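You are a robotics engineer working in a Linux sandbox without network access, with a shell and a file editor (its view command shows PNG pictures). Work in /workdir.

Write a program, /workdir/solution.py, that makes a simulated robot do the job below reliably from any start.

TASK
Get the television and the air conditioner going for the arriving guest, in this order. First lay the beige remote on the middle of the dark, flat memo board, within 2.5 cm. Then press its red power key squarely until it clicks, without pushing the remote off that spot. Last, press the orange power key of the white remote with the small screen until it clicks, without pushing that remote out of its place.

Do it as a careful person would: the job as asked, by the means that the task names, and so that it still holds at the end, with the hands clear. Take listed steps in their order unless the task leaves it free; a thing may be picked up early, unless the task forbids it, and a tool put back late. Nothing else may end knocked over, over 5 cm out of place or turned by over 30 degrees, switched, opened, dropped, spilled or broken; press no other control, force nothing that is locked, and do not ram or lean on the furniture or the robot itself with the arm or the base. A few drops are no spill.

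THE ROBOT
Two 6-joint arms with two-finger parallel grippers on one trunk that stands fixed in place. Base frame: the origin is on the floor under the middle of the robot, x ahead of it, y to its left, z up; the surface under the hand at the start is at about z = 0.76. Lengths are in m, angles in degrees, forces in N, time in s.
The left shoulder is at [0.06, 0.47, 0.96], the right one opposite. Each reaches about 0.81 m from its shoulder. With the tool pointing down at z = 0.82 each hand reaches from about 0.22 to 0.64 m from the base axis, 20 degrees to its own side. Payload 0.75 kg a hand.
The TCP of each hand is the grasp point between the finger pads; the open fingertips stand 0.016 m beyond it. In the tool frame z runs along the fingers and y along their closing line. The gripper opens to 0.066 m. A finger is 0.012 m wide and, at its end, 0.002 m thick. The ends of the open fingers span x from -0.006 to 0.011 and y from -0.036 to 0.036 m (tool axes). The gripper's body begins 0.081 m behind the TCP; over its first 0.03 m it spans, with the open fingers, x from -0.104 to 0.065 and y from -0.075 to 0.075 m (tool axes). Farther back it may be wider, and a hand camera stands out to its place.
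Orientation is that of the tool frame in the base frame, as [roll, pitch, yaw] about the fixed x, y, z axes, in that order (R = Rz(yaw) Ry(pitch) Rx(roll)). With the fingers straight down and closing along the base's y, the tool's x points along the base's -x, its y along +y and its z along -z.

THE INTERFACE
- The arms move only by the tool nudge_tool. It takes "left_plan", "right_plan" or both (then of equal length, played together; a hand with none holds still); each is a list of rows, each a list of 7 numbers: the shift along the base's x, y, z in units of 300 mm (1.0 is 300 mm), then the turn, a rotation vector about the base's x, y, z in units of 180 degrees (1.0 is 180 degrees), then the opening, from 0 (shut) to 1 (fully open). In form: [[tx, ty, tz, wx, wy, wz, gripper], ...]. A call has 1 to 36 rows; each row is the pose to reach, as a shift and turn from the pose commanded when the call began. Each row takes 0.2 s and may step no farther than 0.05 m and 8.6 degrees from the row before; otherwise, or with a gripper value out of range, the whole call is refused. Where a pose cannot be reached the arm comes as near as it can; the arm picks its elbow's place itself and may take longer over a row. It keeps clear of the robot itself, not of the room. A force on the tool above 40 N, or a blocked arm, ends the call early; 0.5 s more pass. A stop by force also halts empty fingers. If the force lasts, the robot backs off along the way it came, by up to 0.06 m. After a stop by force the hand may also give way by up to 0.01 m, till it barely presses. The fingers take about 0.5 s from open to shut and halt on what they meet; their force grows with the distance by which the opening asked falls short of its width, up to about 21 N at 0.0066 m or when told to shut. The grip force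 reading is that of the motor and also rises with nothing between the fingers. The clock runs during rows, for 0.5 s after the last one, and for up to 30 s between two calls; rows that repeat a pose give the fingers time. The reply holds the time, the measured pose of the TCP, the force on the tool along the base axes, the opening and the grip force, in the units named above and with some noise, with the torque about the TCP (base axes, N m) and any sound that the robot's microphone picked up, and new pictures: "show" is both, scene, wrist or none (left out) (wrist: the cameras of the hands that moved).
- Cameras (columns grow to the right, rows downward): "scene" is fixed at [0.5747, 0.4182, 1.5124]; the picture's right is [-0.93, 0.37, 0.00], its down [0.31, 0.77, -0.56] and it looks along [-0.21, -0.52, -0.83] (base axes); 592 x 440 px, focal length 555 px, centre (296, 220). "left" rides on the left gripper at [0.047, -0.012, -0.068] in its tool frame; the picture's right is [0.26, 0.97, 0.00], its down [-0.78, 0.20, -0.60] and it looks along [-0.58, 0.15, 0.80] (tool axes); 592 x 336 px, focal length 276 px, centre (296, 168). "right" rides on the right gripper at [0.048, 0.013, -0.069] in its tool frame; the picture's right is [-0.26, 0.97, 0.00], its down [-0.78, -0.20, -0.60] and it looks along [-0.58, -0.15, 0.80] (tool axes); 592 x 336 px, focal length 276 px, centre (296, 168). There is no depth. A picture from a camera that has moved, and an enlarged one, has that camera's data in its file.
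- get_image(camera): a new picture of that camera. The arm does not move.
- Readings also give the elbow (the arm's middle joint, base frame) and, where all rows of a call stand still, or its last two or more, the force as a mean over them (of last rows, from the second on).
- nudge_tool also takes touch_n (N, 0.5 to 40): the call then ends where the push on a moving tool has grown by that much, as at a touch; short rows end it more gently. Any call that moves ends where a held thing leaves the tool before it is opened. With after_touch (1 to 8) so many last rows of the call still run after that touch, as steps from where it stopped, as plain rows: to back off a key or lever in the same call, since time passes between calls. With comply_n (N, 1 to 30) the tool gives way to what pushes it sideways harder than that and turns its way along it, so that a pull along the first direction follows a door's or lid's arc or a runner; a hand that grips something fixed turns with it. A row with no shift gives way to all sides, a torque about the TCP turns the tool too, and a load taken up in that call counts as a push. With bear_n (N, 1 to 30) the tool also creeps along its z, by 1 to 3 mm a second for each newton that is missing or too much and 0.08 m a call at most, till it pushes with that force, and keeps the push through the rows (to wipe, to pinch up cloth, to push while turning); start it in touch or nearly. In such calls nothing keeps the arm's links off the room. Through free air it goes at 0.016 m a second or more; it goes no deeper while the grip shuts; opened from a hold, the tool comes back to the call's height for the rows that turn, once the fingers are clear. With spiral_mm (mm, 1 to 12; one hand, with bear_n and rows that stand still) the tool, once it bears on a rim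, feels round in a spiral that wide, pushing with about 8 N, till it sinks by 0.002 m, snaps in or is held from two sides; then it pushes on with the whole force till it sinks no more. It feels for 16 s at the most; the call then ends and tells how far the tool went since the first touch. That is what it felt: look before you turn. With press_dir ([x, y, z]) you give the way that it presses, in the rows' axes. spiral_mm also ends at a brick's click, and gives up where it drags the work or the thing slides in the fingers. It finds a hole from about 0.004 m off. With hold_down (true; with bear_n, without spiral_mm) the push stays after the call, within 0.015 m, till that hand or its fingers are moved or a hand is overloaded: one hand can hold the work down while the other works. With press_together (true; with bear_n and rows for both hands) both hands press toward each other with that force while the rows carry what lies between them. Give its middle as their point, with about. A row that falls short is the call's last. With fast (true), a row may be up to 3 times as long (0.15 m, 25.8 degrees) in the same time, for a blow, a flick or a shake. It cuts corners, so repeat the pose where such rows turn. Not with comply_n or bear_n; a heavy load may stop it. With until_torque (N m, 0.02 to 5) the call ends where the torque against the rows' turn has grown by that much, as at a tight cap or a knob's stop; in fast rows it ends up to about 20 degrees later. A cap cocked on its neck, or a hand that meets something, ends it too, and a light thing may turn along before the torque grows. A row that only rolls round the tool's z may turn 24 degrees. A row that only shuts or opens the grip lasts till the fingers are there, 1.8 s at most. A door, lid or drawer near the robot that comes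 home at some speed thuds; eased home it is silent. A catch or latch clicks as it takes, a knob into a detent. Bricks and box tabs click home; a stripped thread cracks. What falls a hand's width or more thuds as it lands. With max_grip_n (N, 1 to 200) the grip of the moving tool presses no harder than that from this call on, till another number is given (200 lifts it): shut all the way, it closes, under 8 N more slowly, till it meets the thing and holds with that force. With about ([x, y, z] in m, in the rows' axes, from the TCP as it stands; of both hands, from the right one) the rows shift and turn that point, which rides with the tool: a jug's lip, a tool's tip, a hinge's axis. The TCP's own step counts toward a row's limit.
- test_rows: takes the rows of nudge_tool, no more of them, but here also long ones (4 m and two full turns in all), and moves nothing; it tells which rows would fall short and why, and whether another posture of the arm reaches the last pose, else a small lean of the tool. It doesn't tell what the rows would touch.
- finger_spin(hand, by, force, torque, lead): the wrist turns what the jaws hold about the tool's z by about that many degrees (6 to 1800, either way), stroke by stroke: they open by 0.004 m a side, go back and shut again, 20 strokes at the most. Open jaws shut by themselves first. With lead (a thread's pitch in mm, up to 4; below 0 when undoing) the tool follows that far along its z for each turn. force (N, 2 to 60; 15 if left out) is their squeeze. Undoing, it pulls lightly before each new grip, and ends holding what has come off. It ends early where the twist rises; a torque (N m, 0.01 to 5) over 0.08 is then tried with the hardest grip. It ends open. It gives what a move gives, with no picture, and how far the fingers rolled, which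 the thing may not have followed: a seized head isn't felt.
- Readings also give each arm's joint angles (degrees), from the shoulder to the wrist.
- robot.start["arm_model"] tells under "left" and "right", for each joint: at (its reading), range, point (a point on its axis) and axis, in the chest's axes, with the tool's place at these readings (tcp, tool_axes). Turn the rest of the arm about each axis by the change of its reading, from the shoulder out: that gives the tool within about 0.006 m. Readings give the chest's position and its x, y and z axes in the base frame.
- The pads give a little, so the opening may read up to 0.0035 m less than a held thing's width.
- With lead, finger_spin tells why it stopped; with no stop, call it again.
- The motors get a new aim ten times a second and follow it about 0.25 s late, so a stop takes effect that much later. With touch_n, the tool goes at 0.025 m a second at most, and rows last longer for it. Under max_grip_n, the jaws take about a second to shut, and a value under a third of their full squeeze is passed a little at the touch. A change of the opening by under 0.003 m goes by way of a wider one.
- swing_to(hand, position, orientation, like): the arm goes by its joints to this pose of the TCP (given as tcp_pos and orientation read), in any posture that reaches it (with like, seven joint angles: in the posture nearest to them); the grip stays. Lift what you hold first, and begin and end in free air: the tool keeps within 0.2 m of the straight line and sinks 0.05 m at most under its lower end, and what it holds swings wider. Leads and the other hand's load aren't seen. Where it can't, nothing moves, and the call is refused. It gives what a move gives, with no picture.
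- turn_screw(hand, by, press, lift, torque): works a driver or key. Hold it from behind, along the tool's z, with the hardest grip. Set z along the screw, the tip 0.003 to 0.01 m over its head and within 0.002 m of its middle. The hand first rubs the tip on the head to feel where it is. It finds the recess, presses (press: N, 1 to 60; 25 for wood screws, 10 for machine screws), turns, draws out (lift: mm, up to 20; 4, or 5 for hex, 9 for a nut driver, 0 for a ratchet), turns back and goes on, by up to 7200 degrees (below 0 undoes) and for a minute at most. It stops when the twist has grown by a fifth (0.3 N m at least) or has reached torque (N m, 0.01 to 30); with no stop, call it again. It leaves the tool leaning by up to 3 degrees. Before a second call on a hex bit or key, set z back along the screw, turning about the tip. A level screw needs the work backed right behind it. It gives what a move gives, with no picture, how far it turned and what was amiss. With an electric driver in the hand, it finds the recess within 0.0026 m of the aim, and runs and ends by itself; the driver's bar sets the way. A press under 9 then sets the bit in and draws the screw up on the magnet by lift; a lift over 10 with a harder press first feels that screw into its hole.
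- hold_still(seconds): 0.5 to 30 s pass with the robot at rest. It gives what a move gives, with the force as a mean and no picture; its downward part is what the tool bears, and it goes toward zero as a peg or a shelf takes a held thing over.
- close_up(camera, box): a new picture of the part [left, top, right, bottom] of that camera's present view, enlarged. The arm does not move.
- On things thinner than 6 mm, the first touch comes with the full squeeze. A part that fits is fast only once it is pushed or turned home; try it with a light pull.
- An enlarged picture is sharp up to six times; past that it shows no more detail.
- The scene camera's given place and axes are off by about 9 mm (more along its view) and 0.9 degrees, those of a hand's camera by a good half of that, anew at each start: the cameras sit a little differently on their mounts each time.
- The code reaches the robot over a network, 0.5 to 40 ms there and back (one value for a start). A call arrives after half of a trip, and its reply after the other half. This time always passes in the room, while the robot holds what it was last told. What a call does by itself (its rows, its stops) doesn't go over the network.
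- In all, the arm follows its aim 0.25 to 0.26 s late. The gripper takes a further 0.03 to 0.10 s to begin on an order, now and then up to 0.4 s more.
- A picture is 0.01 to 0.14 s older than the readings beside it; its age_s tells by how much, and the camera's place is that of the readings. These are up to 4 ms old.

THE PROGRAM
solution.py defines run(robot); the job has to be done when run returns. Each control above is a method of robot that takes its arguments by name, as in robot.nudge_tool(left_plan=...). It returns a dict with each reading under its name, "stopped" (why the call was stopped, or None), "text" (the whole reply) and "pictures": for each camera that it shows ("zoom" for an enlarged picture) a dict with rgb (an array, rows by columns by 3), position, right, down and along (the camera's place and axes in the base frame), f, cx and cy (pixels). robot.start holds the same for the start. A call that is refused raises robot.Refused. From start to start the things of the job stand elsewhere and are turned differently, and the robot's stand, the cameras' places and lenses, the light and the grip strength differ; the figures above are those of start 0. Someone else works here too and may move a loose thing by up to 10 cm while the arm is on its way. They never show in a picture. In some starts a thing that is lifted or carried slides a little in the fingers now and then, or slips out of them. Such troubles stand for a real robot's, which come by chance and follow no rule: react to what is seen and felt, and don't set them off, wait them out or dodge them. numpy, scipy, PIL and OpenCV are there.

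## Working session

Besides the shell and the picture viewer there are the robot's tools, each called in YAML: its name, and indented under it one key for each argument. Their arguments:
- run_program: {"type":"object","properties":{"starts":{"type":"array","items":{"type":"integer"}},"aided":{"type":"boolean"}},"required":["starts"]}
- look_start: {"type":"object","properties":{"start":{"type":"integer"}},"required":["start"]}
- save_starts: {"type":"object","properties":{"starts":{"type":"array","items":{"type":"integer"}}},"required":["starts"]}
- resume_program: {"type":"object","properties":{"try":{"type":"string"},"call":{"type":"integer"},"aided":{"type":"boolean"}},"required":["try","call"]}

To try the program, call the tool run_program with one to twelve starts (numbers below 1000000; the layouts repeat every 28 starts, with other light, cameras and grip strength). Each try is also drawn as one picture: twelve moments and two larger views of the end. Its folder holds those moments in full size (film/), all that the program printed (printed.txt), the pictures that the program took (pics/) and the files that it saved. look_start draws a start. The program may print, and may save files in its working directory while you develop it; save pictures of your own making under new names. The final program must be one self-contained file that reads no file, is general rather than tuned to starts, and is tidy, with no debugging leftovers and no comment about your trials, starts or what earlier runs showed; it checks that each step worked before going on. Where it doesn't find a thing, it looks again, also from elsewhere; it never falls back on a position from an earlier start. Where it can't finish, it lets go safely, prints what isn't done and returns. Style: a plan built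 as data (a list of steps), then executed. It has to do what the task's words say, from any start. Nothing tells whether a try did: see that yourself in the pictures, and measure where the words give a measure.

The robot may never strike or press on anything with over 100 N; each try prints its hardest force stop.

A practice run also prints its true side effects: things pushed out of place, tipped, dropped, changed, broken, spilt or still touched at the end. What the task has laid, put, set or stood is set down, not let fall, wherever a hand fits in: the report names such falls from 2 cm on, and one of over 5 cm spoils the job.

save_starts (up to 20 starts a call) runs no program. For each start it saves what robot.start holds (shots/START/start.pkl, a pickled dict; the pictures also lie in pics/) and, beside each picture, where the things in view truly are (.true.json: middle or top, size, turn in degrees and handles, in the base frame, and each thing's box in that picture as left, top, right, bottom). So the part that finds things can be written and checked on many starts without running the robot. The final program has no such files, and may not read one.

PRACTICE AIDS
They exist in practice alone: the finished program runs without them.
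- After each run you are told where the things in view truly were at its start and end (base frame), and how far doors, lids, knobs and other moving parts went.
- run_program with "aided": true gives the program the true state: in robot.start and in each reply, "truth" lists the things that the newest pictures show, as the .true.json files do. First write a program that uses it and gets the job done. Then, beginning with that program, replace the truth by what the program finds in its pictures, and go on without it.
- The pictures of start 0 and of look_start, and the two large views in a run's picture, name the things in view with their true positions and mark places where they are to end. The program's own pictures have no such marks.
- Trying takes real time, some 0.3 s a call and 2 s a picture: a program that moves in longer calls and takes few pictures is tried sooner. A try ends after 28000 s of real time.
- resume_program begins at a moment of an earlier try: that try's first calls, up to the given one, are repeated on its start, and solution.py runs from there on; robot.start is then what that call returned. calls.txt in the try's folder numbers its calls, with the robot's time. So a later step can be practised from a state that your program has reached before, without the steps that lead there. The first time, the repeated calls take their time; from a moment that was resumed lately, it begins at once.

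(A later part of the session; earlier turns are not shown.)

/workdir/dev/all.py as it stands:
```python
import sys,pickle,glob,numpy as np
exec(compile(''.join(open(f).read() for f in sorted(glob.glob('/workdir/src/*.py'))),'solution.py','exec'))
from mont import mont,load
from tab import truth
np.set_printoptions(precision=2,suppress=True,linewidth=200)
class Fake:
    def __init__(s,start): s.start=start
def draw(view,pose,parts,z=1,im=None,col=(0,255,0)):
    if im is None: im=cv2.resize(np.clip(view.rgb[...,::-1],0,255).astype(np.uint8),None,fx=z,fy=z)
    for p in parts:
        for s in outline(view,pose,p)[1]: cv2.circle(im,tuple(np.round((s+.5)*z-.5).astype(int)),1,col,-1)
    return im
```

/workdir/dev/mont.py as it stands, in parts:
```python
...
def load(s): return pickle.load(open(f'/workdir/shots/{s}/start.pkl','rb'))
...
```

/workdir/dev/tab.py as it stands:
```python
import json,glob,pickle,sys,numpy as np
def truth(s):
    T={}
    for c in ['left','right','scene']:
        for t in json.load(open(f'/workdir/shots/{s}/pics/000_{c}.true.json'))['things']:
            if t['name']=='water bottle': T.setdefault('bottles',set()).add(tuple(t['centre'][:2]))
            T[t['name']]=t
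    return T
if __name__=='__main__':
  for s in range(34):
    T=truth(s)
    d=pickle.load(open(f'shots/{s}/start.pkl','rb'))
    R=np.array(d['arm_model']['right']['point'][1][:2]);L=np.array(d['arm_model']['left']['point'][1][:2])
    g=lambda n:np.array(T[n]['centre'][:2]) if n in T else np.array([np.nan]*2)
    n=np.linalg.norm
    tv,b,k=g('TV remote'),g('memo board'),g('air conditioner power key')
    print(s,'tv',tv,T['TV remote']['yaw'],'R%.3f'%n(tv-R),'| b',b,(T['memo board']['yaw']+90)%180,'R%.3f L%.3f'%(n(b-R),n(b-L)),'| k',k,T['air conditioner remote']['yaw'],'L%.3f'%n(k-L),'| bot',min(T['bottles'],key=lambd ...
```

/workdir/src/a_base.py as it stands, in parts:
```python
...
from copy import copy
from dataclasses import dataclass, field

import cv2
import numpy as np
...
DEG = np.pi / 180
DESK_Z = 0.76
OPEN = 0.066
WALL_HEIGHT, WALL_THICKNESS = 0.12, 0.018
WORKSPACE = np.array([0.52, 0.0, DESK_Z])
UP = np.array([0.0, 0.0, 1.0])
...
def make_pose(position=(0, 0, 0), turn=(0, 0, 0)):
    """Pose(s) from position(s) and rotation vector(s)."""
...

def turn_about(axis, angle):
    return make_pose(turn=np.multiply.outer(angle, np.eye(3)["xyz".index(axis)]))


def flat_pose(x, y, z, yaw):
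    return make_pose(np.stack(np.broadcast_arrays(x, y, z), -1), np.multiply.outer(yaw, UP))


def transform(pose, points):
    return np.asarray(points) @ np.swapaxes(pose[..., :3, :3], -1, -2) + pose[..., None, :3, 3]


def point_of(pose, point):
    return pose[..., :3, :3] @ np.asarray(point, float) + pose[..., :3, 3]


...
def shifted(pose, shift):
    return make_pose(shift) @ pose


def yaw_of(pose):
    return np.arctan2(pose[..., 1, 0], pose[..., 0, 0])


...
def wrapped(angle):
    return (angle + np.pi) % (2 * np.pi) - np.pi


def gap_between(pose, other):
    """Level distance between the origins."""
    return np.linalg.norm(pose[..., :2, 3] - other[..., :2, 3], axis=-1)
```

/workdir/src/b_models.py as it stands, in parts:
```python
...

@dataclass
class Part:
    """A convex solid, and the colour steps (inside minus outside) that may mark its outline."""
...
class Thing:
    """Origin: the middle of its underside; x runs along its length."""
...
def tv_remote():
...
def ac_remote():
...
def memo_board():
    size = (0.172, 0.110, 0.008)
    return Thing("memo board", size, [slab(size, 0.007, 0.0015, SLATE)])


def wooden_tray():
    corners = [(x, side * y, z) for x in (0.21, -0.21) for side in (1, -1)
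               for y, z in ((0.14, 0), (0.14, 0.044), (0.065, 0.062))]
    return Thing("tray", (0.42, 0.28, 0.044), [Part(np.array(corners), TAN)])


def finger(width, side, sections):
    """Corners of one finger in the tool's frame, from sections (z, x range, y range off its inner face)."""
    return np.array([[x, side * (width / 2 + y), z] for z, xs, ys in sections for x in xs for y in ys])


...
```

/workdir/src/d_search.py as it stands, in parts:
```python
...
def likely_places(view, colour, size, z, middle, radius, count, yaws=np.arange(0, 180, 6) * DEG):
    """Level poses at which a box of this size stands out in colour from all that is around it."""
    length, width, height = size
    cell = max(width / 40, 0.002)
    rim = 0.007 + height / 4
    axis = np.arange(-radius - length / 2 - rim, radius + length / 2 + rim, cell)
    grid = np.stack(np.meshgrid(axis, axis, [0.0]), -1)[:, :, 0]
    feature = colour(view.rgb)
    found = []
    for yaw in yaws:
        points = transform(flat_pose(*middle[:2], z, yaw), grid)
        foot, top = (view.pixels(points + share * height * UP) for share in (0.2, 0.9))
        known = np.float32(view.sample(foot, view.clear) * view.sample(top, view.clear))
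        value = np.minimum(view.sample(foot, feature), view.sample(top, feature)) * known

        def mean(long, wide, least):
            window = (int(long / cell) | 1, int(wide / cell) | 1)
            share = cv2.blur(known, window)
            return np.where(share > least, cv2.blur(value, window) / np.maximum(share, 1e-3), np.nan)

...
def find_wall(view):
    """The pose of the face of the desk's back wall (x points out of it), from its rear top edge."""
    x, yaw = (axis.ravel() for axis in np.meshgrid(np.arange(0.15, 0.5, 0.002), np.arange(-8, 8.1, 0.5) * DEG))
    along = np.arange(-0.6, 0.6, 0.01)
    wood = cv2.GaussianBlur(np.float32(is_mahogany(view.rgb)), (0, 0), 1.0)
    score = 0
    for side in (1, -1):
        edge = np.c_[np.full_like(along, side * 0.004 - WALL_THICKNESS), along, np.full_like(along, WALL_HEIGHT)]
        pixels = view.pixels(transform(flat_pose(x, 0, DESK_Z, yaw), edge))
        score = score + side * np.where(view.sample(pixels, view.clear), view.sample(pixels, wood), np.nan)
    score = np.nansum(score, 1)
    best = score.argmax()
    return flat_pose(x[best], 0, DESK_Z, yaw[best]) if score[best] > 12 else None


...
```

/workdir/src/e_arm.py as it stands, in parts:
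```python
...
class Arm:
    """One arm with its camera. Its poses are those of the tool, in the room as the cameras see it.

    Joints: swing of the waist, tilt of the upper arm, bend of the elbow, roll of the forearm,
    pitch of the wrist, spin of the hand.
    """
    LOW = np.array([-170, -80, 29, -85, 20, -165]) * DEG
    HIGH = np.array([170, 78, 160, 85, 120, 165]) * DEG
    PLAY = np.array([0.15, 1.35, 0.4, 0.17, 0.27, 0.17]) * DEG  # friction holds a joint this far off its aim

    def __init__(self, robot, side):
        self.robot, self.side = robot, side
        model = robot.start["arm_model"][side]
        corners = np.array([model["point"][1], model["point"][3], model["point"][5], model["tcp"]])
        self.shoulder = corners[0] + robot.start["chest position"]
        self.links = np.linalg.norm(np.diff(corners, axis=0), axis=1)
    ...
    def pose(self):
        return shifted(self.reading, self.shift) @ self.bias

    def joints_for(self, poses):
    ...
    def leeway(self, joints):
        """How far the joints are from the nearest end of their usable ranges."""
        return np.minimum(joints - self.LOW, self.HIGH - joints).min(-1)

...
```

```bash
cd /workdir; cat > src/f_plan.py <<'E'


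# ---------------------------------------------------------------- the room and the hand's bulk

@dataclass
class Block:
    """An upright obstacle with rounded corners; bottom and top are heights above the desk."""
    name: str
    pose: np.ndarray
    length: float
    width: float
    top: float
    bottom: float = -1.0
    radius: float = 0.0

    def distance(self, points):
        local = (points[..., :2] - self.pose[:2, 3]) @ self.pose[:2, :2]
        beyond = np.abs(local) - (self.length / 2 - self.radius, self.width / 2 - self.radius)
        x, y, z = beyond[..., 0], beyond[..., 1], points[..., 2] - DESK_Z
        return corner_distance(corner_distance(x, y) - self.radius, np.maximum(z - self.top, self.bottom - z))


def corner_distance(a, b):
    return np.hypot(np.maximum(a, 0), np.maximum(b, 0)) + np.minimum(np.maximum(a, b), 0)


@dataclass
class Room:
    """What the last survey showed. Blocks are somewhat larger than the things that they stand for."""
    places: dict = field(default_factory=dict)
    blocks: list = field(default_factory=list)

    def add_thing(self, thing, pose):
        self.places[thing] = pose
        length, width, height = thing.size
        self.blocks.append(Block(thing.name, pose, length + 0.004, width + 0.004, pose[2, 3] - DESK_Z + height))

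    def add_tray(self, pose):
        self.blocks += [Block("tray", pose, 0.425, width, top)
                        for width, top in ((0.29, 0.05), (0.235, 0.056), (0.185, 0.062))]

    def add_wall(self, pose, fittings):
        self.blocks.append(Block("wall", pose @ make_pose((-0.04, 0, 0)), 0.1, 2.0, WALL_HEIGHT + 0.008))
        for start, end in fittings:
            middle = pose @ make_pose((0, (start + end) / 2, 0))
            self.blocks += [Block("wall", middle, 0.04, end - start + 0.01, WALL_HEIGHT + 0.008, 0.03),
                            Block("wall", middle, 0.09, max(end - start - 0.025, 0.03), 0.112, 0.042)]

    def add_bottle(self, pose):
        self.blocks += [Block("bottle", pose, 2 * radius, 2 * radius, top, radius=radius)
                        for radius, top in ((0.038, 0.15), (0.026, 0.188))]

    def clearance(self, poses, points, ignore=()):
        """For each pose, how far the points that ride with it stay from the nearest obstacle."""
        points = transform(poses, points)
        return np.min([block.distance(points).min(-1) for block in self.blocks if block.name not in ignore]
                      + [np.ones(points.shape[:-2])], 0)


def hand_bulk(opening):
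    """Points on the outside of the gripper, in the tool's frame."""
    rise = np.arange(0, 0.087, 0.007)
    rear = np.interp(rise, (0, 0.04, 0.06), (-0.003, -0.018, -0.026))
    front = np.interp(rise, (0, 0.025, 0.06), (0.008, 0.013, 0.029))
    outer = opening / 2 + np.minimum(0.002 + 0.43 * rise, 0.026)
    points = [(x, y, h) for xs in (rear, front) for x, y, h in zip(xs, outer, rise)]
    points += [(x, y, 0.087) for x in (-0.023, 0.023) for y in (0.05, 0.076)]  # rail
    points += [(x, 0.076, 0.12) for x in (-0.023, 0.023)]
    points += [(x, 0.02, h) for x, h in ((0.045, 0.082), (0.065, 0.082), (0.065, 0.11))]  # camera
    points += [(x, 0.029, h) for x, h in ((-0.065, 0.1), (-0.104, 0.1), (-0.104, 0.135))]  # housing
    points += [(x, 0.045, h) for x in (-0.04, 0.04) for h in (0.15, 0.19, 0.24)]  # wrist
    return np.array([(x, side * y, 0.016 - h) for x, y, h in points for side in (1, -1)])


def footprint(thing):
    length, width, _ = thing.size
    return np.array([(x, y, 0) for x in np.linspace(-length / 2, length / 2, 9) for y in (-width / 2, width / 2)])


# ---------------------------------------------------------------- choosing grasps, places and ways

def above(poses, height):
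    """Poses on the way to these: straight up at first, then back along the fingers."""
    back = -poses[..., :3, 2] / np.maximum(-poses[..., 2:3, 2], 0.7) * [1, 1, 0]
    return shifted(poses, height * UP + max(height - 0.03, 0) * back)


def tightness(clearance):
    return np.where(clearance > 0, 900 * np.maximum(0.012 - clearance, 0), np.inf)


def cost_of_reaching(arm, room, poses, opening, ignore):
    """Infinite where the arm can't come down to a pose; higher where it passes close to something."""
    cost = np.full(poses.shape[:-2], np.inf)
    usable = arm.leeway(arm.joints_for(poses)) > 11 * DEG
    poses, clearance = poses[usable], 1.0
    if len(poses):
        for height in (0, 0.03, STANDOFF):
            raised = above(poses, height)
            near = room.clearance(raised, hand_bulk(opening), ignore)
            clearance = np.minimum(clearance, np.where(arm.leeway(arm.joints_for(raised)) > 5 * DEG, near, -1))
        cost[usable] = tightness(clearance)
    return cost


def pressing_corner(pose):
    """The lowest spot of the shut fingertips, in the tool's frame."""
    return np.array([0.0065 if pose[2, 0] < 0 else -0.0014, 0, 0.016])


def choose_presses(arms, room, thing, places):
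    """For each place of the thing: the cost, arm and tool pose of the most upright press on its key."""
    leans, yaws = (axis.ravel() for axis in np.meshgrid([-25, -17, -10, *range(10, 45, 4)], range(0, 360, 15)))
    turns = turn_about("z", yaws * DEG) @ turn_about("y", np.pi - leans * DEG)
    corners = np.array([point_of(turn, pressing_corner(turn)) for turn in turns])
    poses = shifted(turns, point_of(places, thing.key)[:, None] - corners)
    slant = 0.3 * np.abs(leans) + 2 * np.maximum(np.abs(leans) - 18, 0) + 6 * (leans < 0)
    costs = np.array([cost_of_reaching(arm, room, poses, 0, (thing.name, BOARD.name)) + slant
                      + 1.5 * np.abs(arm.joints_for(poses)[..., 5]) for arm in arms])
    choices = []
    for number in range(len(places)):
        side, turn = np.unravel_index(costs[:, number].argmin(), costs[:, number].shape)
        choices.append((costs[side, number, turn], arms[side], poses[number, turn]))
    return choices


def grasp_options():
    """Tool poses in the beige remote's frame that straddle it, and how awkward each one is."""
    along, lean, roll, flip = (axis.ravel() for axis in np.meshgrid(
        np.linspace(-0.04, 0.04, 9), np.arange(-20, 36, 5), (-8, 0, 8), (0, 180)))
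    turns = turn_about("z", flip * DEG) @ turn_about("x", roll * DEG) @ turn_about("y", np.pi - lean * DEG)
    tips = transform(turns, [(x, y, 0.016) for x in (-0.0024, 0.0075) for y in (-STRADDLE / 2, STRADDLE / 2)])
    shift = np.c_[along - tips[..., 0].mean(1), -tips[..., 1].mean(1), 0.004 - 0.001 * (roll != 0) - tips[..., 2].min(1)]
    return shifted(turns, shift), 4000 * along ** 2 + 0.005 * lean ** 2 + 0.8 * np.abs(roll) + 3 * (lean < 0)


def resting_places(room):
    """Free spots on the desk where the beige remote can be put down to take it anew."""
    x, y, yaw = (axis.ravel() for axis in np.meshgrid(
        np.arange(0.36, 0.62, 0.02), np.arange(-0.3, 0.3, 0.02), np.arange(0, 360, 20) * DEG))
    places = flat_pose(x, y, DESK_Z, yaw)
    clearance = room.clearance(places, footprint(TV), [TV.name])
    return places[clearance > 0.008], 0.5 * tightness(clearance[clearance > 0.008] - 0.006)


def final_places(arms, room):
    """Poses of the beige remote on the middle of the board, and how hard its key is to press in each."""
    board = room.places[BOARD]
    turned = flat_pose(0, 0, BOARD.size[2], np.arange(0, 360, 10) * DEG)
    overhang = np.abs(point_of(turned, TV.key)[:, 1]) - BOARD.size[1] / 2
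    places = board @ turned
    cost = np.array([cost for cost, _, _ in choose_presses(arms, room, TV, places)])
    cost += tightness(room.clearance(places, footprint(TV), (TV.name, BOARD.name)))
    return places, cost + 60 * (overhang + 0.045) + 1200 * np.maximum(overhang + 0.005, 0)


def carrying_way(arm, room, grasp, start, goal):
    """The cost and joint angles of the best low way for the held beige remote."""
    share = np.linspace(0, 1, 25)
    bow = np.sin(np.pi * share)[:, None]
    short_turn = wrapped(yaw_of(goal) - yaw_of(start))
    ways, costs = [], []
    for turn, (begin, end), lift, aside in product(
            (short_turn, short_turn - 2 * np.pi * np.sign(short_turn)), ((0, 1), (0, 0.6), (0.4, 1)),
            (0, 0.022, 0.05), product((-0.04, 0, 0.04), repeat=2)):
        position = np.linspace(start[:3, 3], goal[:3, 3], len(share)) + bow * [*aside, 0]
        yaw = yaw_of(start) + turn * np.clip((share - begin) / (end - begin), 0, 1)
        ways.append(flat_pose(position[:, 0], position[:, 1], DESK_Z + CARRY_HEIGHT + lift, yaw))
        costs.append(50 * np.hypot(*aside) + 9000 * lift ** 2 + 200 * lift + (end - begin < 1) + 2 * abs(turn))
    ways, costs = np.array(ways), np.array(costs)
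    joints = arm.joints_for(ways @ grasp)
    usable = (arm.leeway(joints).min(1) > 6 * DEG) & (np.abs(np.diff(joints, axis=1)).max((1, 2)) < 1)
    if not usable.any():
        return np.inf, None
    ways, ignore = ways[usable], (TV.name, BOARD.name)
    clearance = np.minimum(room.clearance(ways @ grasp, hand_bulk(TV.size[1]), ignore),
                           room.clearance(ways, footprint(TV), ignore) - 0.005 * bow[:, 0])
    costs = costs[usable] + 2 * tightness(clearance).mean(1)
    return costs.min(), ways[costs.argmin()]


@dataclass
class Carry:
    cost: float
    arm: Arm
    grasp: np.ndarray
    goal: np.ndarray
    is_last: bool
    way: np.ndarray = None


def choose_carry(arms, room):
    """The next move of the beige remote: onto the board, or first to a spot from which that goes better."""
    start = room.places[TV]
    grasps, awkward = grasp_options()
    finals, final_cost = final_places(arms, room)

    def grasp_costs(arm, places, numbers):
        ignore = (TV.name, BOARD.name) if places[0, 2, 3] > DESK_Z else [TV.name]
        return cost_of_reaching(arm, room, places[:, None] @ grasps[numbers], STRADDLE, ignore)

    rests, rest_cost = resting_places(room)
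    onward = np.full(len(rests), np.inf)
    carries, picks = [], {}
    for arm in arms:
        picks[arm] = awkward + grasp_costs(arm, start[None], slice(None))[0]
        laying = final_cost[:, None] + grasp_costs(arm, finals, slice(None))
        carries += [Carry(cost, arm, grasps[number], finals[place], True)
                    for cost, place, number in cheapest(laying + picks[arm], 25)]
        numbers = np.argsort(laying.min(0) + awkward)[:40]
        if len(rests):
            onward = np.minimum(onward, (grasp_costs(arm, rests, numbers) + (laying.min(0) + awkward)[numbers]).min(1))
    useful = np.isfinite(onward)
    for arm in arms if useful.any() else ():
        numbers = np.argsort(picks[arm])[:60]
        costs = grasp_costs(arm, rests[useful], numbers) + picks[arm][numbers]
        costs += (REGRASP_COST + onward + rest_cost + 20 * gap_between(rests, start))[useful, None]
        carries += [Carry(cost, arm, grasps[numbers[number]], rests[useful][place], False)
                    for cost, place, number in cheapest(costs, 25)]
    best = Carry(np.inf, None, None, None, False)
    for carry in sorted(carries, key=lambda carry: carry.cost):
        if carry.cost < best.cost - 3:
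            cost, carry.way = carrying_way(carry.arm, room, carry.grasp, start, carry.goal)
            carry.cost += cost
            best = min(best, carry, key=lambda carry: carry.cost)
    return best if best.arm else None


def cheapest(costs, count):
    """The rows with the lowest finite costs, each as (cost, row, its best column)."""
    lowest = costs.min(1)
    return [(lowest[row], row, costs[row].argmin()) for row in np.argsort(lowest)[:count] if np.isfinite(lowest[row])]
E
python3 - <<'E'
p='/workdir/src/a_base.py'; s=open(p).read()
s=s.replace('from dataclasses import dataclass, field\n','from dataclasses import dataclass, field\nfrom itertools import product\n').replace('WALL_HEIGHT, WALL_THICKNESS = 0.12, 0.018\n','WALL_HEIGHT, WALL_THICKNESS = 0.123, 0.02\nSTRADDLE = 0.047\nSTANDOFF = 0.085\nCARRY_HEIGHT = 0.026\nREGRASP_COST = 12\n')
open(p,'w').write(s)
p='/workdir/src/b_models.py'; s=open(p).read()
s=s.replace('@dataclass\nclass Thing','@dataclass(eq=False)\nclass Thing')
s=s.replace('def finger(width','TV, AC, BOARD, TRAY = tv_remote(), ac_remote(), memo_board(), wooden_tray()\n\n\ndef finger(width')
open(p,'w').write(s)
p='/workdir/src/e_arm.py'; s=open(p).read()
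s=s.replace('LOW = np.array([-170, -80, 29, -85, 20, -165])','LOW = np.array([-170, -80, 24, -95, 10, -174])').replace('HIGH = np.array([170, 78, 160, 85, 120, 165])','HIGH = np.array([170, 90, 170, 95, 126, 174])')
open(p,'w').write(s)
E
cat > dev/p1.py <<'E'
from all import *
import time
def true_room(s,tvpose=None):
    T=truth(s); R=Room()
    def tp(n,d): return flat_pose(*T[n]['centre'][:2],.76,(T[n]['yaw']+d)*DEG)
    R.add_thing(TV,tp('TV remote',-90) if tvpose is None else tvpose); R.add_thing(BOARD,tp('memo board',90)); R.add_thing(AC,tp('air conditioner remote',90))
    nl=T['night light']['centre']
    R.add_tray(flat_pose(nl[0]+.145,nl[1]-.475,0.76,np.pi/2)); R.add_wall(flat_pose(nl[0]-.025,0,.76,0),[(nl[1]-.046,nl[1]+.046)])
    for k in range(4): R.add_bottle(flat_pose(nl[0]+.035,nl[1]+.16+.07*k,.76,0))
    return R
def lean(p): return np.degrees(np.arccos(-p[2,2]))*(1 if p[2,0]<=1e-6 else -1)
def desc(c):
    g=c.grasp; return '%s cost %.0f along %.0f lean %.0f roll %.0f flip %d -> (%.2f,%.2f) yaw %.0f lift %.0f %s'%(c.arm.side[0],c.cost,point_of(g,(0,0,.016))[0]*1e3,lean(g),np.degrees(np.arcsin(g[2,1])),g[1,1]<0,*c.goal[:2,3],yaw_of(c.goal)/DEG,(c.way[0,2,3]-.76)*1e3,'LAST' if c.is_last else '')
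if __name__=='__main__':
  for s in map(int,sys.argv[1:]):
    d=load(s); arms=[Arm(Fake(d),h) for h in ('right','left')]; R=true_room(s); t=time.time(); out=''
    for k in range(3):
        c=choose_carry(arms,R)
        if c is None: out+=' NONE'; break
        out+=' | '+desc(c); R=true_room(s,c.goal)
        if c.is_last: break
    for th in (TV,AC):
        c,a,p=choose_presses(arms,R,th,R.places[th][None])[0]; out+=' || %s %.0f lean %.0f'%(a.side[0],c,lean(p))
    print(s,out,'%.0fs'%(time.time()-t),flush=True)
E
cd dev; (OMP_NUM_THREADS=1 python3 p1.py $(seq 0 13) > p1a.txt 2>&1 &  OMP_NUM_THREADS=1 python3 p1.py $(seq 14 27) > p1b.txt 2>&1; wait); cat p1a.txt p1b.txt
```

```text
0  | r cost 27 along 3 lean 5 roll 0 flip 0 -> (0.46,-0.06) yaw 100 lift 26  | l cost 10 along -2 lean 30 roll 0 flip 1 -> (0.56,0.01) yaw 126 lift 26 LAST || l 4 lean 14 || l 3 lean 10 25s
1  | r cost 22 along -8 lean 15 roll 0 flip 0 -> (0.52,-0.20) yaw -40 lift 26  | r cost 9 along 8 lean 20 roll 0 flip 1 -> (0.58,-0.06) yaw -146 lift 26 LAST || r 3 lean 10 || l 3 lean 10 36s
2  | r cost 36 along -8 lean 17 roll -8 flip 0 -> (0.44,-0.16) yaw -60 lift 26  | r cost 7 along -2 lean 15 roll 0 flip 1 -> (0.54,-0.06) yaw -148 lift 26 LAST || r 3 lean 10 || l 24 lean 26 39s
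3  | r cost 5 along -3 lean 5 roll 0 flip 1 -> (0.42,-0.04) yaw -81 lift 26 LAST || r 3 lean 10 || l 4 lean 14 18s
4  | r cost 11 along 2 lean 25 roll 0 flip 0 -> (0.46,0.01) yaw 29 lift 26 LAST || l 5 lean 18 || l 3 lean 10 8s
5  | r cost 20 along 2 lean 15 roll 0 flip 0 -> (0.52,-0.06) yaw -6 lift 26 LAST || r 15 lean 22 || l 4 lean 14 8s
6  | r cost 23 along 3 lean 0 roll 0 flip 0 -> (0.44,-0.10) yaw -40 lift 26  | r cost 11 along 8 lean 20 roll 0 flip 1 -> (0.52,-0.00) yaw -150 lift 26 LAST || r 3 lean 10 || l 3 lean 10 12s
7  | r cost 16 along -18 lean 25 roll 0 flip 0 -> (0.47,0.05) yaw 86 lift 26 LAST || l 3 lean 10 || l 3 lean 10 4s
8  | r cost 27 along 3 lean 10 roll 0 flip 0 -> (0.52,-0.18) yaw -60 lift 26  | r cost 14 along 18 lean 25 roll 0 flip 1 -> (0.64,-0.10) yaw -143 lift 26 LAST || r 4 lean 14 || l 6 lean 18 38s
9  | r cost 26 along -8 lean 25 roll 0 flip 0 -> (0.44,-0.12) yaw -20 lift 26  | r cost 11 along -2 lean 25 roll 0 flip 1 -> (0.53,-0.00) yaw -149 lift 26 LAST || r 3 lean 10 || l 15 lean 22 26s
10  | r cost 11 along -8 lean 15 roll 0 flip 0 -> (0.48,0.00) yaw 50 lift 26 LAST || l 5 lean 18 || l 15 lean 22 17s
11  | r cost 16 along -3 lean 9 roll 8 flip 1 -> (0.51,-0.06) yaw 171 lift 26 LAST || r 3 lean 10 || l 3 lean 10 13s
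12  | r cost 9 along 8 lean 15 roll 0 flip 1 -> (0.53,-0.04) yaw -154 lift 26 LAST || r 3 lean 10 || l 3 lean 10 13s
13  | r cost 23 along -7 lean 10 roll 0 flip 0 -> (0.44,-0.12) yaw -20 lift 26  | r cost 11 along 8 lean 20 roll 0 flip 1 -> (0.52,0.00) yaw -140 lift 26 LAST || r 3 lean 10 || l 3 lean 10 16s
14  | r cost 23 along -8 lean 26 roll -8 flip 0 -> (0.43,0.01) yaw 54 lift 26 LAST || l 3 lean 10 || l 15 lean 22 21s
15  | l cost 12 along -7 lean 13 roll -8 flip 0 -> (0.51,0.09) yaw 51 lift 26 LAST || l 3 lean 10 || l 3 lean 10 5s
16  | r cost 18 along 2 lean 20 roll 0 flip 0 -> (0.43,-0.00) yaw 47 lift 26 LAST || l 3 lean 10 || l 42 lean 34 21s
17  | r cost 11 along -3 lean 0 roll 0 flip 1 -> (0.44,-0.05) yaw -129 lift 26 LAST || r 3 lean 10 || l 43 lean 34 22s
18  | r cost 23 along -8 lean 25 roll 0 flip 0 -> (0.52,0.02) yaw 53 lift 26 LAST || l 15 lean 22 || l 3 lean 10 8s
19  | r cost 21 along 3 lean 0 roll 0 flip 0 -> (0.44,-0.16) yaw -20 lift 26  | r cost 13 along 8 lean 25 roll 0 flip 1 -> (0.60,-0.06) yaw -151 lift 26 LAST || r 4 lean 14 || l 4 lean 14 29s
20  | r cost 9 along 12 lean 25 roll 0 flip 0 -> (0.43,0.01) yaw 21 lift 26 LAST || l 4 lean 14 || l 15 lean 22 20s
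21  NONE || r 40 lean -25 || l 4 lean 14 5s
22  | r cost 17 along -8 lean 21 roll 8 flip 0 -> (0.50,-0.04) yaw -29 lift 26 LAST || r 6 lean 18 || l 9 lean 18 10s
23  NONE || r 14 lean 18 || l 4 lean 10 10s
24  NONE || r inf lean -25 || l 3 lean 10 8s
25  | r cost 9 along -8 lean 20 roll 0 flip 0 -> (0.46,0.05) yaw 52 lift 26 LAST || l 3 lean 10 || l 3 lean 10 5s
26  | r cost 36 along -8 lean 26 roll -8 flip 0 -> (0.53,-0.01) yaw 78 lift 26 LAST || l 15 lean 22 || r inf lean -25 5s
27  | r cost 13 along 28 lean 15 roll 0 flip 1 -> (0.59,-0.09) yaw -133 lift 26 LAST || r 3 lean 10 || l 5 lean 18 14s
```

```bash
cd /workdir; python3 - <<'E'
p='/workdir/src/a_base.py'; s=open(p).read()
old=s[s.index('def turn_about'):s.index('def transform')]
s=s.replace(old,'''def turn_about(axis, angle):
    i, j = {"x": (1, 2), "y": (2, 0), "z": (0, 1)}[axis]
    pose = np.tile(np.eye(4), np.shape(angle) + (1, 1))
    pose[..., i, i] = pose[..., j, j] = np.cos(angle)
    pose[..., j, i] = np.sin(angle)
    pose[..., i, j] = -pose[..., j, i]
    return pose


def flat_pose(x, y, z, yaw):
    return shifted(turn_about("z", yaw), np.stack(np.broadcast_arrays(x, y, z), -1))


''')
s=s.replace('''    return make_pose(shift) @ pose
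''','''    change = np.zeros(np.shape(shift)[:-1] + (4, 4))
    change[..., :3, 3] = shift
    return pose + change
''').replace('STRADDLE = 0.047','STRADDLE = 0.046')
open(p,'w').write(s)

p='/workdir/src/b_models.py'; s=open(p).read()
old=s[s.index('    corners = [(x, side'):s.index('    return Thing("tray"')]
s=s.replace(old,'''    corners = [(end * x, side * y, z) for end in (1, -1) for side in (1, -1)
               for x, y, z in ((0.206, 0.137, 0), (0.21, 0.14, 0.044), (0.21, 0.065, 0.062))]
''')
open(p,'w').write(s)

p='/workdir/src/f_plan.py'; s=open(p).read()
old=s[s.index('    def clearance('):s.index('def hand_bulk')]
s=s.replace(old,'''    def clearance(self, poses, points, ignore=()):
        """For each pose, how far the points that ride with it stay from all obstacles, up to AMPLE."""
        points = transform(poses, points)
        x, y, z = np.moveaxis(points, -1, 0).astype(np.float32, order="C")
        distance = np.full(x.shape, AMPLE)
        for block in self.blocks:
            if block.name not in ignore:
                reach = np.abs(block.pose[:2, :2]) @ (block.length / 2, block.width / 2) + AMPLE
                near = ((z < DESK_Z + block.top + AMPLE) & (np.abs(x - block.pose[0, 3]) < reach[0])
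                        & (np.abs(y - block.pose[1, 3]) < reach[1]))
                distance[near] = np.minimum(distance[near], block.distance(points[near]))
        return distance.min(-1)


''')
s=s.replace('Block("tray", pose, 0.425, width, top)','Block("tray", pose, 0.423, width, top)')
old=s[s.index('def choose_presses'):s.index('def resting_places')]
s=s.replace(old,'''def choose_presses(arms, room, thing, places, rolls=(0,)):
    """For each place of the thing: the cost, arm and tool pose of the most upright press on its key."""
    lean, roll, yaw = grid([-25, -17, -10, *range(10, 45, 4)], rolls, range(0, 360, 15))
    turns = turn_about("z", yaw * DEG) @ turn_about("x", roll * DEG) @ turn_about("y", np.pi - lean * DEG)
    corners = np.array([point_of(turn, pressing_corner(turn)) for turn in turns])
    poses = shifted(turns, point_of(places, thing.key)[:, None] - corners)
    slant = np.hypot(lean, roll)
    awkward = 0.3 * slant + 2 * np.maximum(slant - 18, 0) + 6 * (lean < 0) + 0.3 * np.abs(roll)
    costs = np.array([cost_of_reaching(arm, room, poses, 0, (thing.name, BOARD.name)) + awkward
                      + 1.5 * np.abs(arm.joints_for(poses)[..., 5]) for arm in arms])
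    choices = []
    for number in range(len(places)):
        side, turn = np.unravel_index(costs[:, number].argmin(), costs[:, number].shape)
        choices.append((costs[side, number, turn], arms[side], poses[number, turn]))
    return choices


def grasp_options():
    """Tool poses in the beige remote's frame that straddle it, and how awkward each one is."""
    along, lean, roll, flip = grid(np.linspace(-0.04, 0.04, 9), range(-20, 36, 5), (-12, -6, 0, 6, 12), (0, 180))
    turns = turn_about("z", flip * DEG) @ turn_about("x", roll * DEG) @ turn_about("y", np.pi - lean * DEG)
    tips = transform(turns, [(x, y, 0.016) for x in (-0.0024, 0.0075) for y in (-STRADDLE / 2, STRADDLE / 2)])
    floor = 0.004 - 0.00017 * np.abs(roll)
    shift = np.c_[along - tips[..., 0].mean(1), -tips[..., 1].mean(1), floor - tips[..., 2].min(1)]
    return shifted(turns, shift), 4000 * along ** 2 + 0.005 * lean ** 2 + 0.7 * np.abs(roll) + 3 * (lean < 0)


''')
s=s.replace('''    return np.array([0.0065 if pose[2, 0] < 0 else -0.0014, 0, 0.016])''','''    return np.array([0.0065 if pose[2, 0] < 0 else -0.0014, np.clip(-0.008 * pose[2, 1], -0.0015, 0.0015), 0.016])''')
s=s.replace('''    x, y, yaw = (axis.ravel() for axis in np.meshgrid(
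        np.arange(0.36, 0.62, 0.02), np.arange(-0.3, 0.3, 0.02), np.arange(0, 360, 20) * DEG))
    places = flat_pose(x, y, DESK_Z, yaw)''','''    x, y, yaw = grid(np.arange(0.36, 0.62, 0.02), np.arange(-0.3, 0.3, 0.02), range(0, 360, 20))
    places = flat_pose(x, y, DESK_Z, yaw * DEG)''')
open(p,'w').write(s)
p='/workdir/src/a_base.py'; s=open(p).read()
s=s.replace('REGRASP_COST = 12\n','REGRASP_COST = 12\nAMPLE = 0.03\n')
s+='''

def grid(*axes):
    """All combinations of these values, as one flat array for each axis."""
    return [axis.ravel() for axis in np.meshgrid(*axes)]
'''
open(p,'w').write(s)
p='/workdir/src/d_search.py'; s=open(p).read()
s=s.replace('x, yaw = (axis.ravel() for axis in np.meshgrid(np.arange(0.15, 0.5, 0.002), np.arange(-8, 8.1, 0.5) * DEG))','x, yaw = grid(np.arange(0.15, 0.5, 0.002), np.arange(-8, 8.1, 0.5) * DEG)')
s=s.replace('''    grid = np.stack(np.meshgrid(axis''','''    cells = np.stack(np.meshgrid(axis''').replace('z, yaw), grid)','z, yaw), cells)')
open(p,'w').write(s)
E
cd dev; sed -i 's/R.places\[th\]\[None\])/R.places[th][None],(-20,-10,0,10,20))/; s/lean %.0f.%(a.side\[0\],c,lean(p))/lean %.0f roll %.0f'"'"'%(a.side[0],c,lean(p),np.degrees(np.arcsin(p[2,1])))/' p1.py
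(OMP_NUM_THREADS=1 python3 p1.py 2 14 21 22 > p1a.txt 2>&1 &  OMP_NUM_THREADS=1 python3 p1.py 23 24 26 8 > p1b.txt 2>&1; wait); cat p1a.txt p1b.txt; python3 -m cProfile -s tottime p1.py 1 | head -16 | cut -c1-150
```

```text
2  | r cost 32 along 12 lean 15 roll 0 flip 0 -> (0.44,-0.18) yaw -20 lift 26  | r cost 8 along -2 lean 15 roll 0 flip 1 -> (0.54,-0.06) yaw -148 lift 26 LAST || r 3 lean 10 roll 0 || l 23 lean 24 roll -10 7s
14  | r cost 21 along -8 lean 26 roll -6 flip 0 -> (0.43,0.01) yaw 54 lift 26 LAST || l 3 lean 10 roll 0 || l 15 lean 22 roll 0 3s
21  | r cost 46 along -18 lean 19 roll -12 flip 0 -> (0.53,-0.02) yaw 99 lift 26 LAST || l 6 lean 18 roll 0 || l 4 lean 14 roll 0 1s
22  | r cost 19 along -18 lean 21 roll 6 flip 0 -> (0.50,-0.04) yaw -29 lift 26 LAST || r 6 lean 18 roll 0 || l 9 lean 18 roll 0 1s
23  NONE || r 13 lean 18 roll 0 || l 4 lean 10 roll 0 2s
24  NONE || r inf lean -32 roll -20 || l 3 lean 10 roll 0 2s
26  | r cost 34 along -18 lean 21 roll -6 flip 0 -> (0.53,-0.01) yaw 78 lift 26 LAST || l 15 lean 22 roll 0 || l 26 lean -20 roll -10 1s
8  | r cost 27 along 3 lean 10 roll 0 flip 0 -> (0.52,-0.18) yaw -60 lift 26  | r cost 14 along 18 lean 25 roll 0 flip 1 -> (0.64,-0.10) yaw -143 lift 26 LAST || r 4 lean 14 roll 0 || l 6 lean 18 roll 0 6s
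1  | r cost 22 along -8 lean 15 roll 0 flip 0 -> (0.52,-0.20) yaw -40 lift 26  | r cost 9 along 8 lean 20 roll 0 flip 1 -> (0.58,-0.06) yaw -146 lift 
         641189 function calls (626477 primitive calls) in 5.575 seconds

   Ordered by: internal time

   ncalls  tottime  percall  cumtime  percall filename:lineno(function)
       74    3.577    0.048    4.607    0.062 solution.py:648(clearance)
       76    0.499    0.007    0.499    0.007 solution.py:61(transform)
       99    0.267    0.003    0.428    0.004 solution.py:531(joints_for)
     2284    0.183    0.000    0.183    0.000 solution.py:618(corner_distance)
     1142    0.150    0.000    0.332    0.000 solution.py:611(distance)
     1225    0.132    0.000    0.132    0.000 {method 'astype' of 'numpy.ndarray' objects}
     1040    0.087    0.000    0.087    0.000 {method 'reduce' of 'numpy.ufunc' objects}
     1055    0.064    0.000    0.107    0.000 solution.py:48(turn_about)
     3563    0.048    0.000    0.049    0.000 solution.py:65(point_of)
     1184    0.031    0.000    0.031    0.000 {method 'repeat' of 'numpy.ndarray' objects}
```

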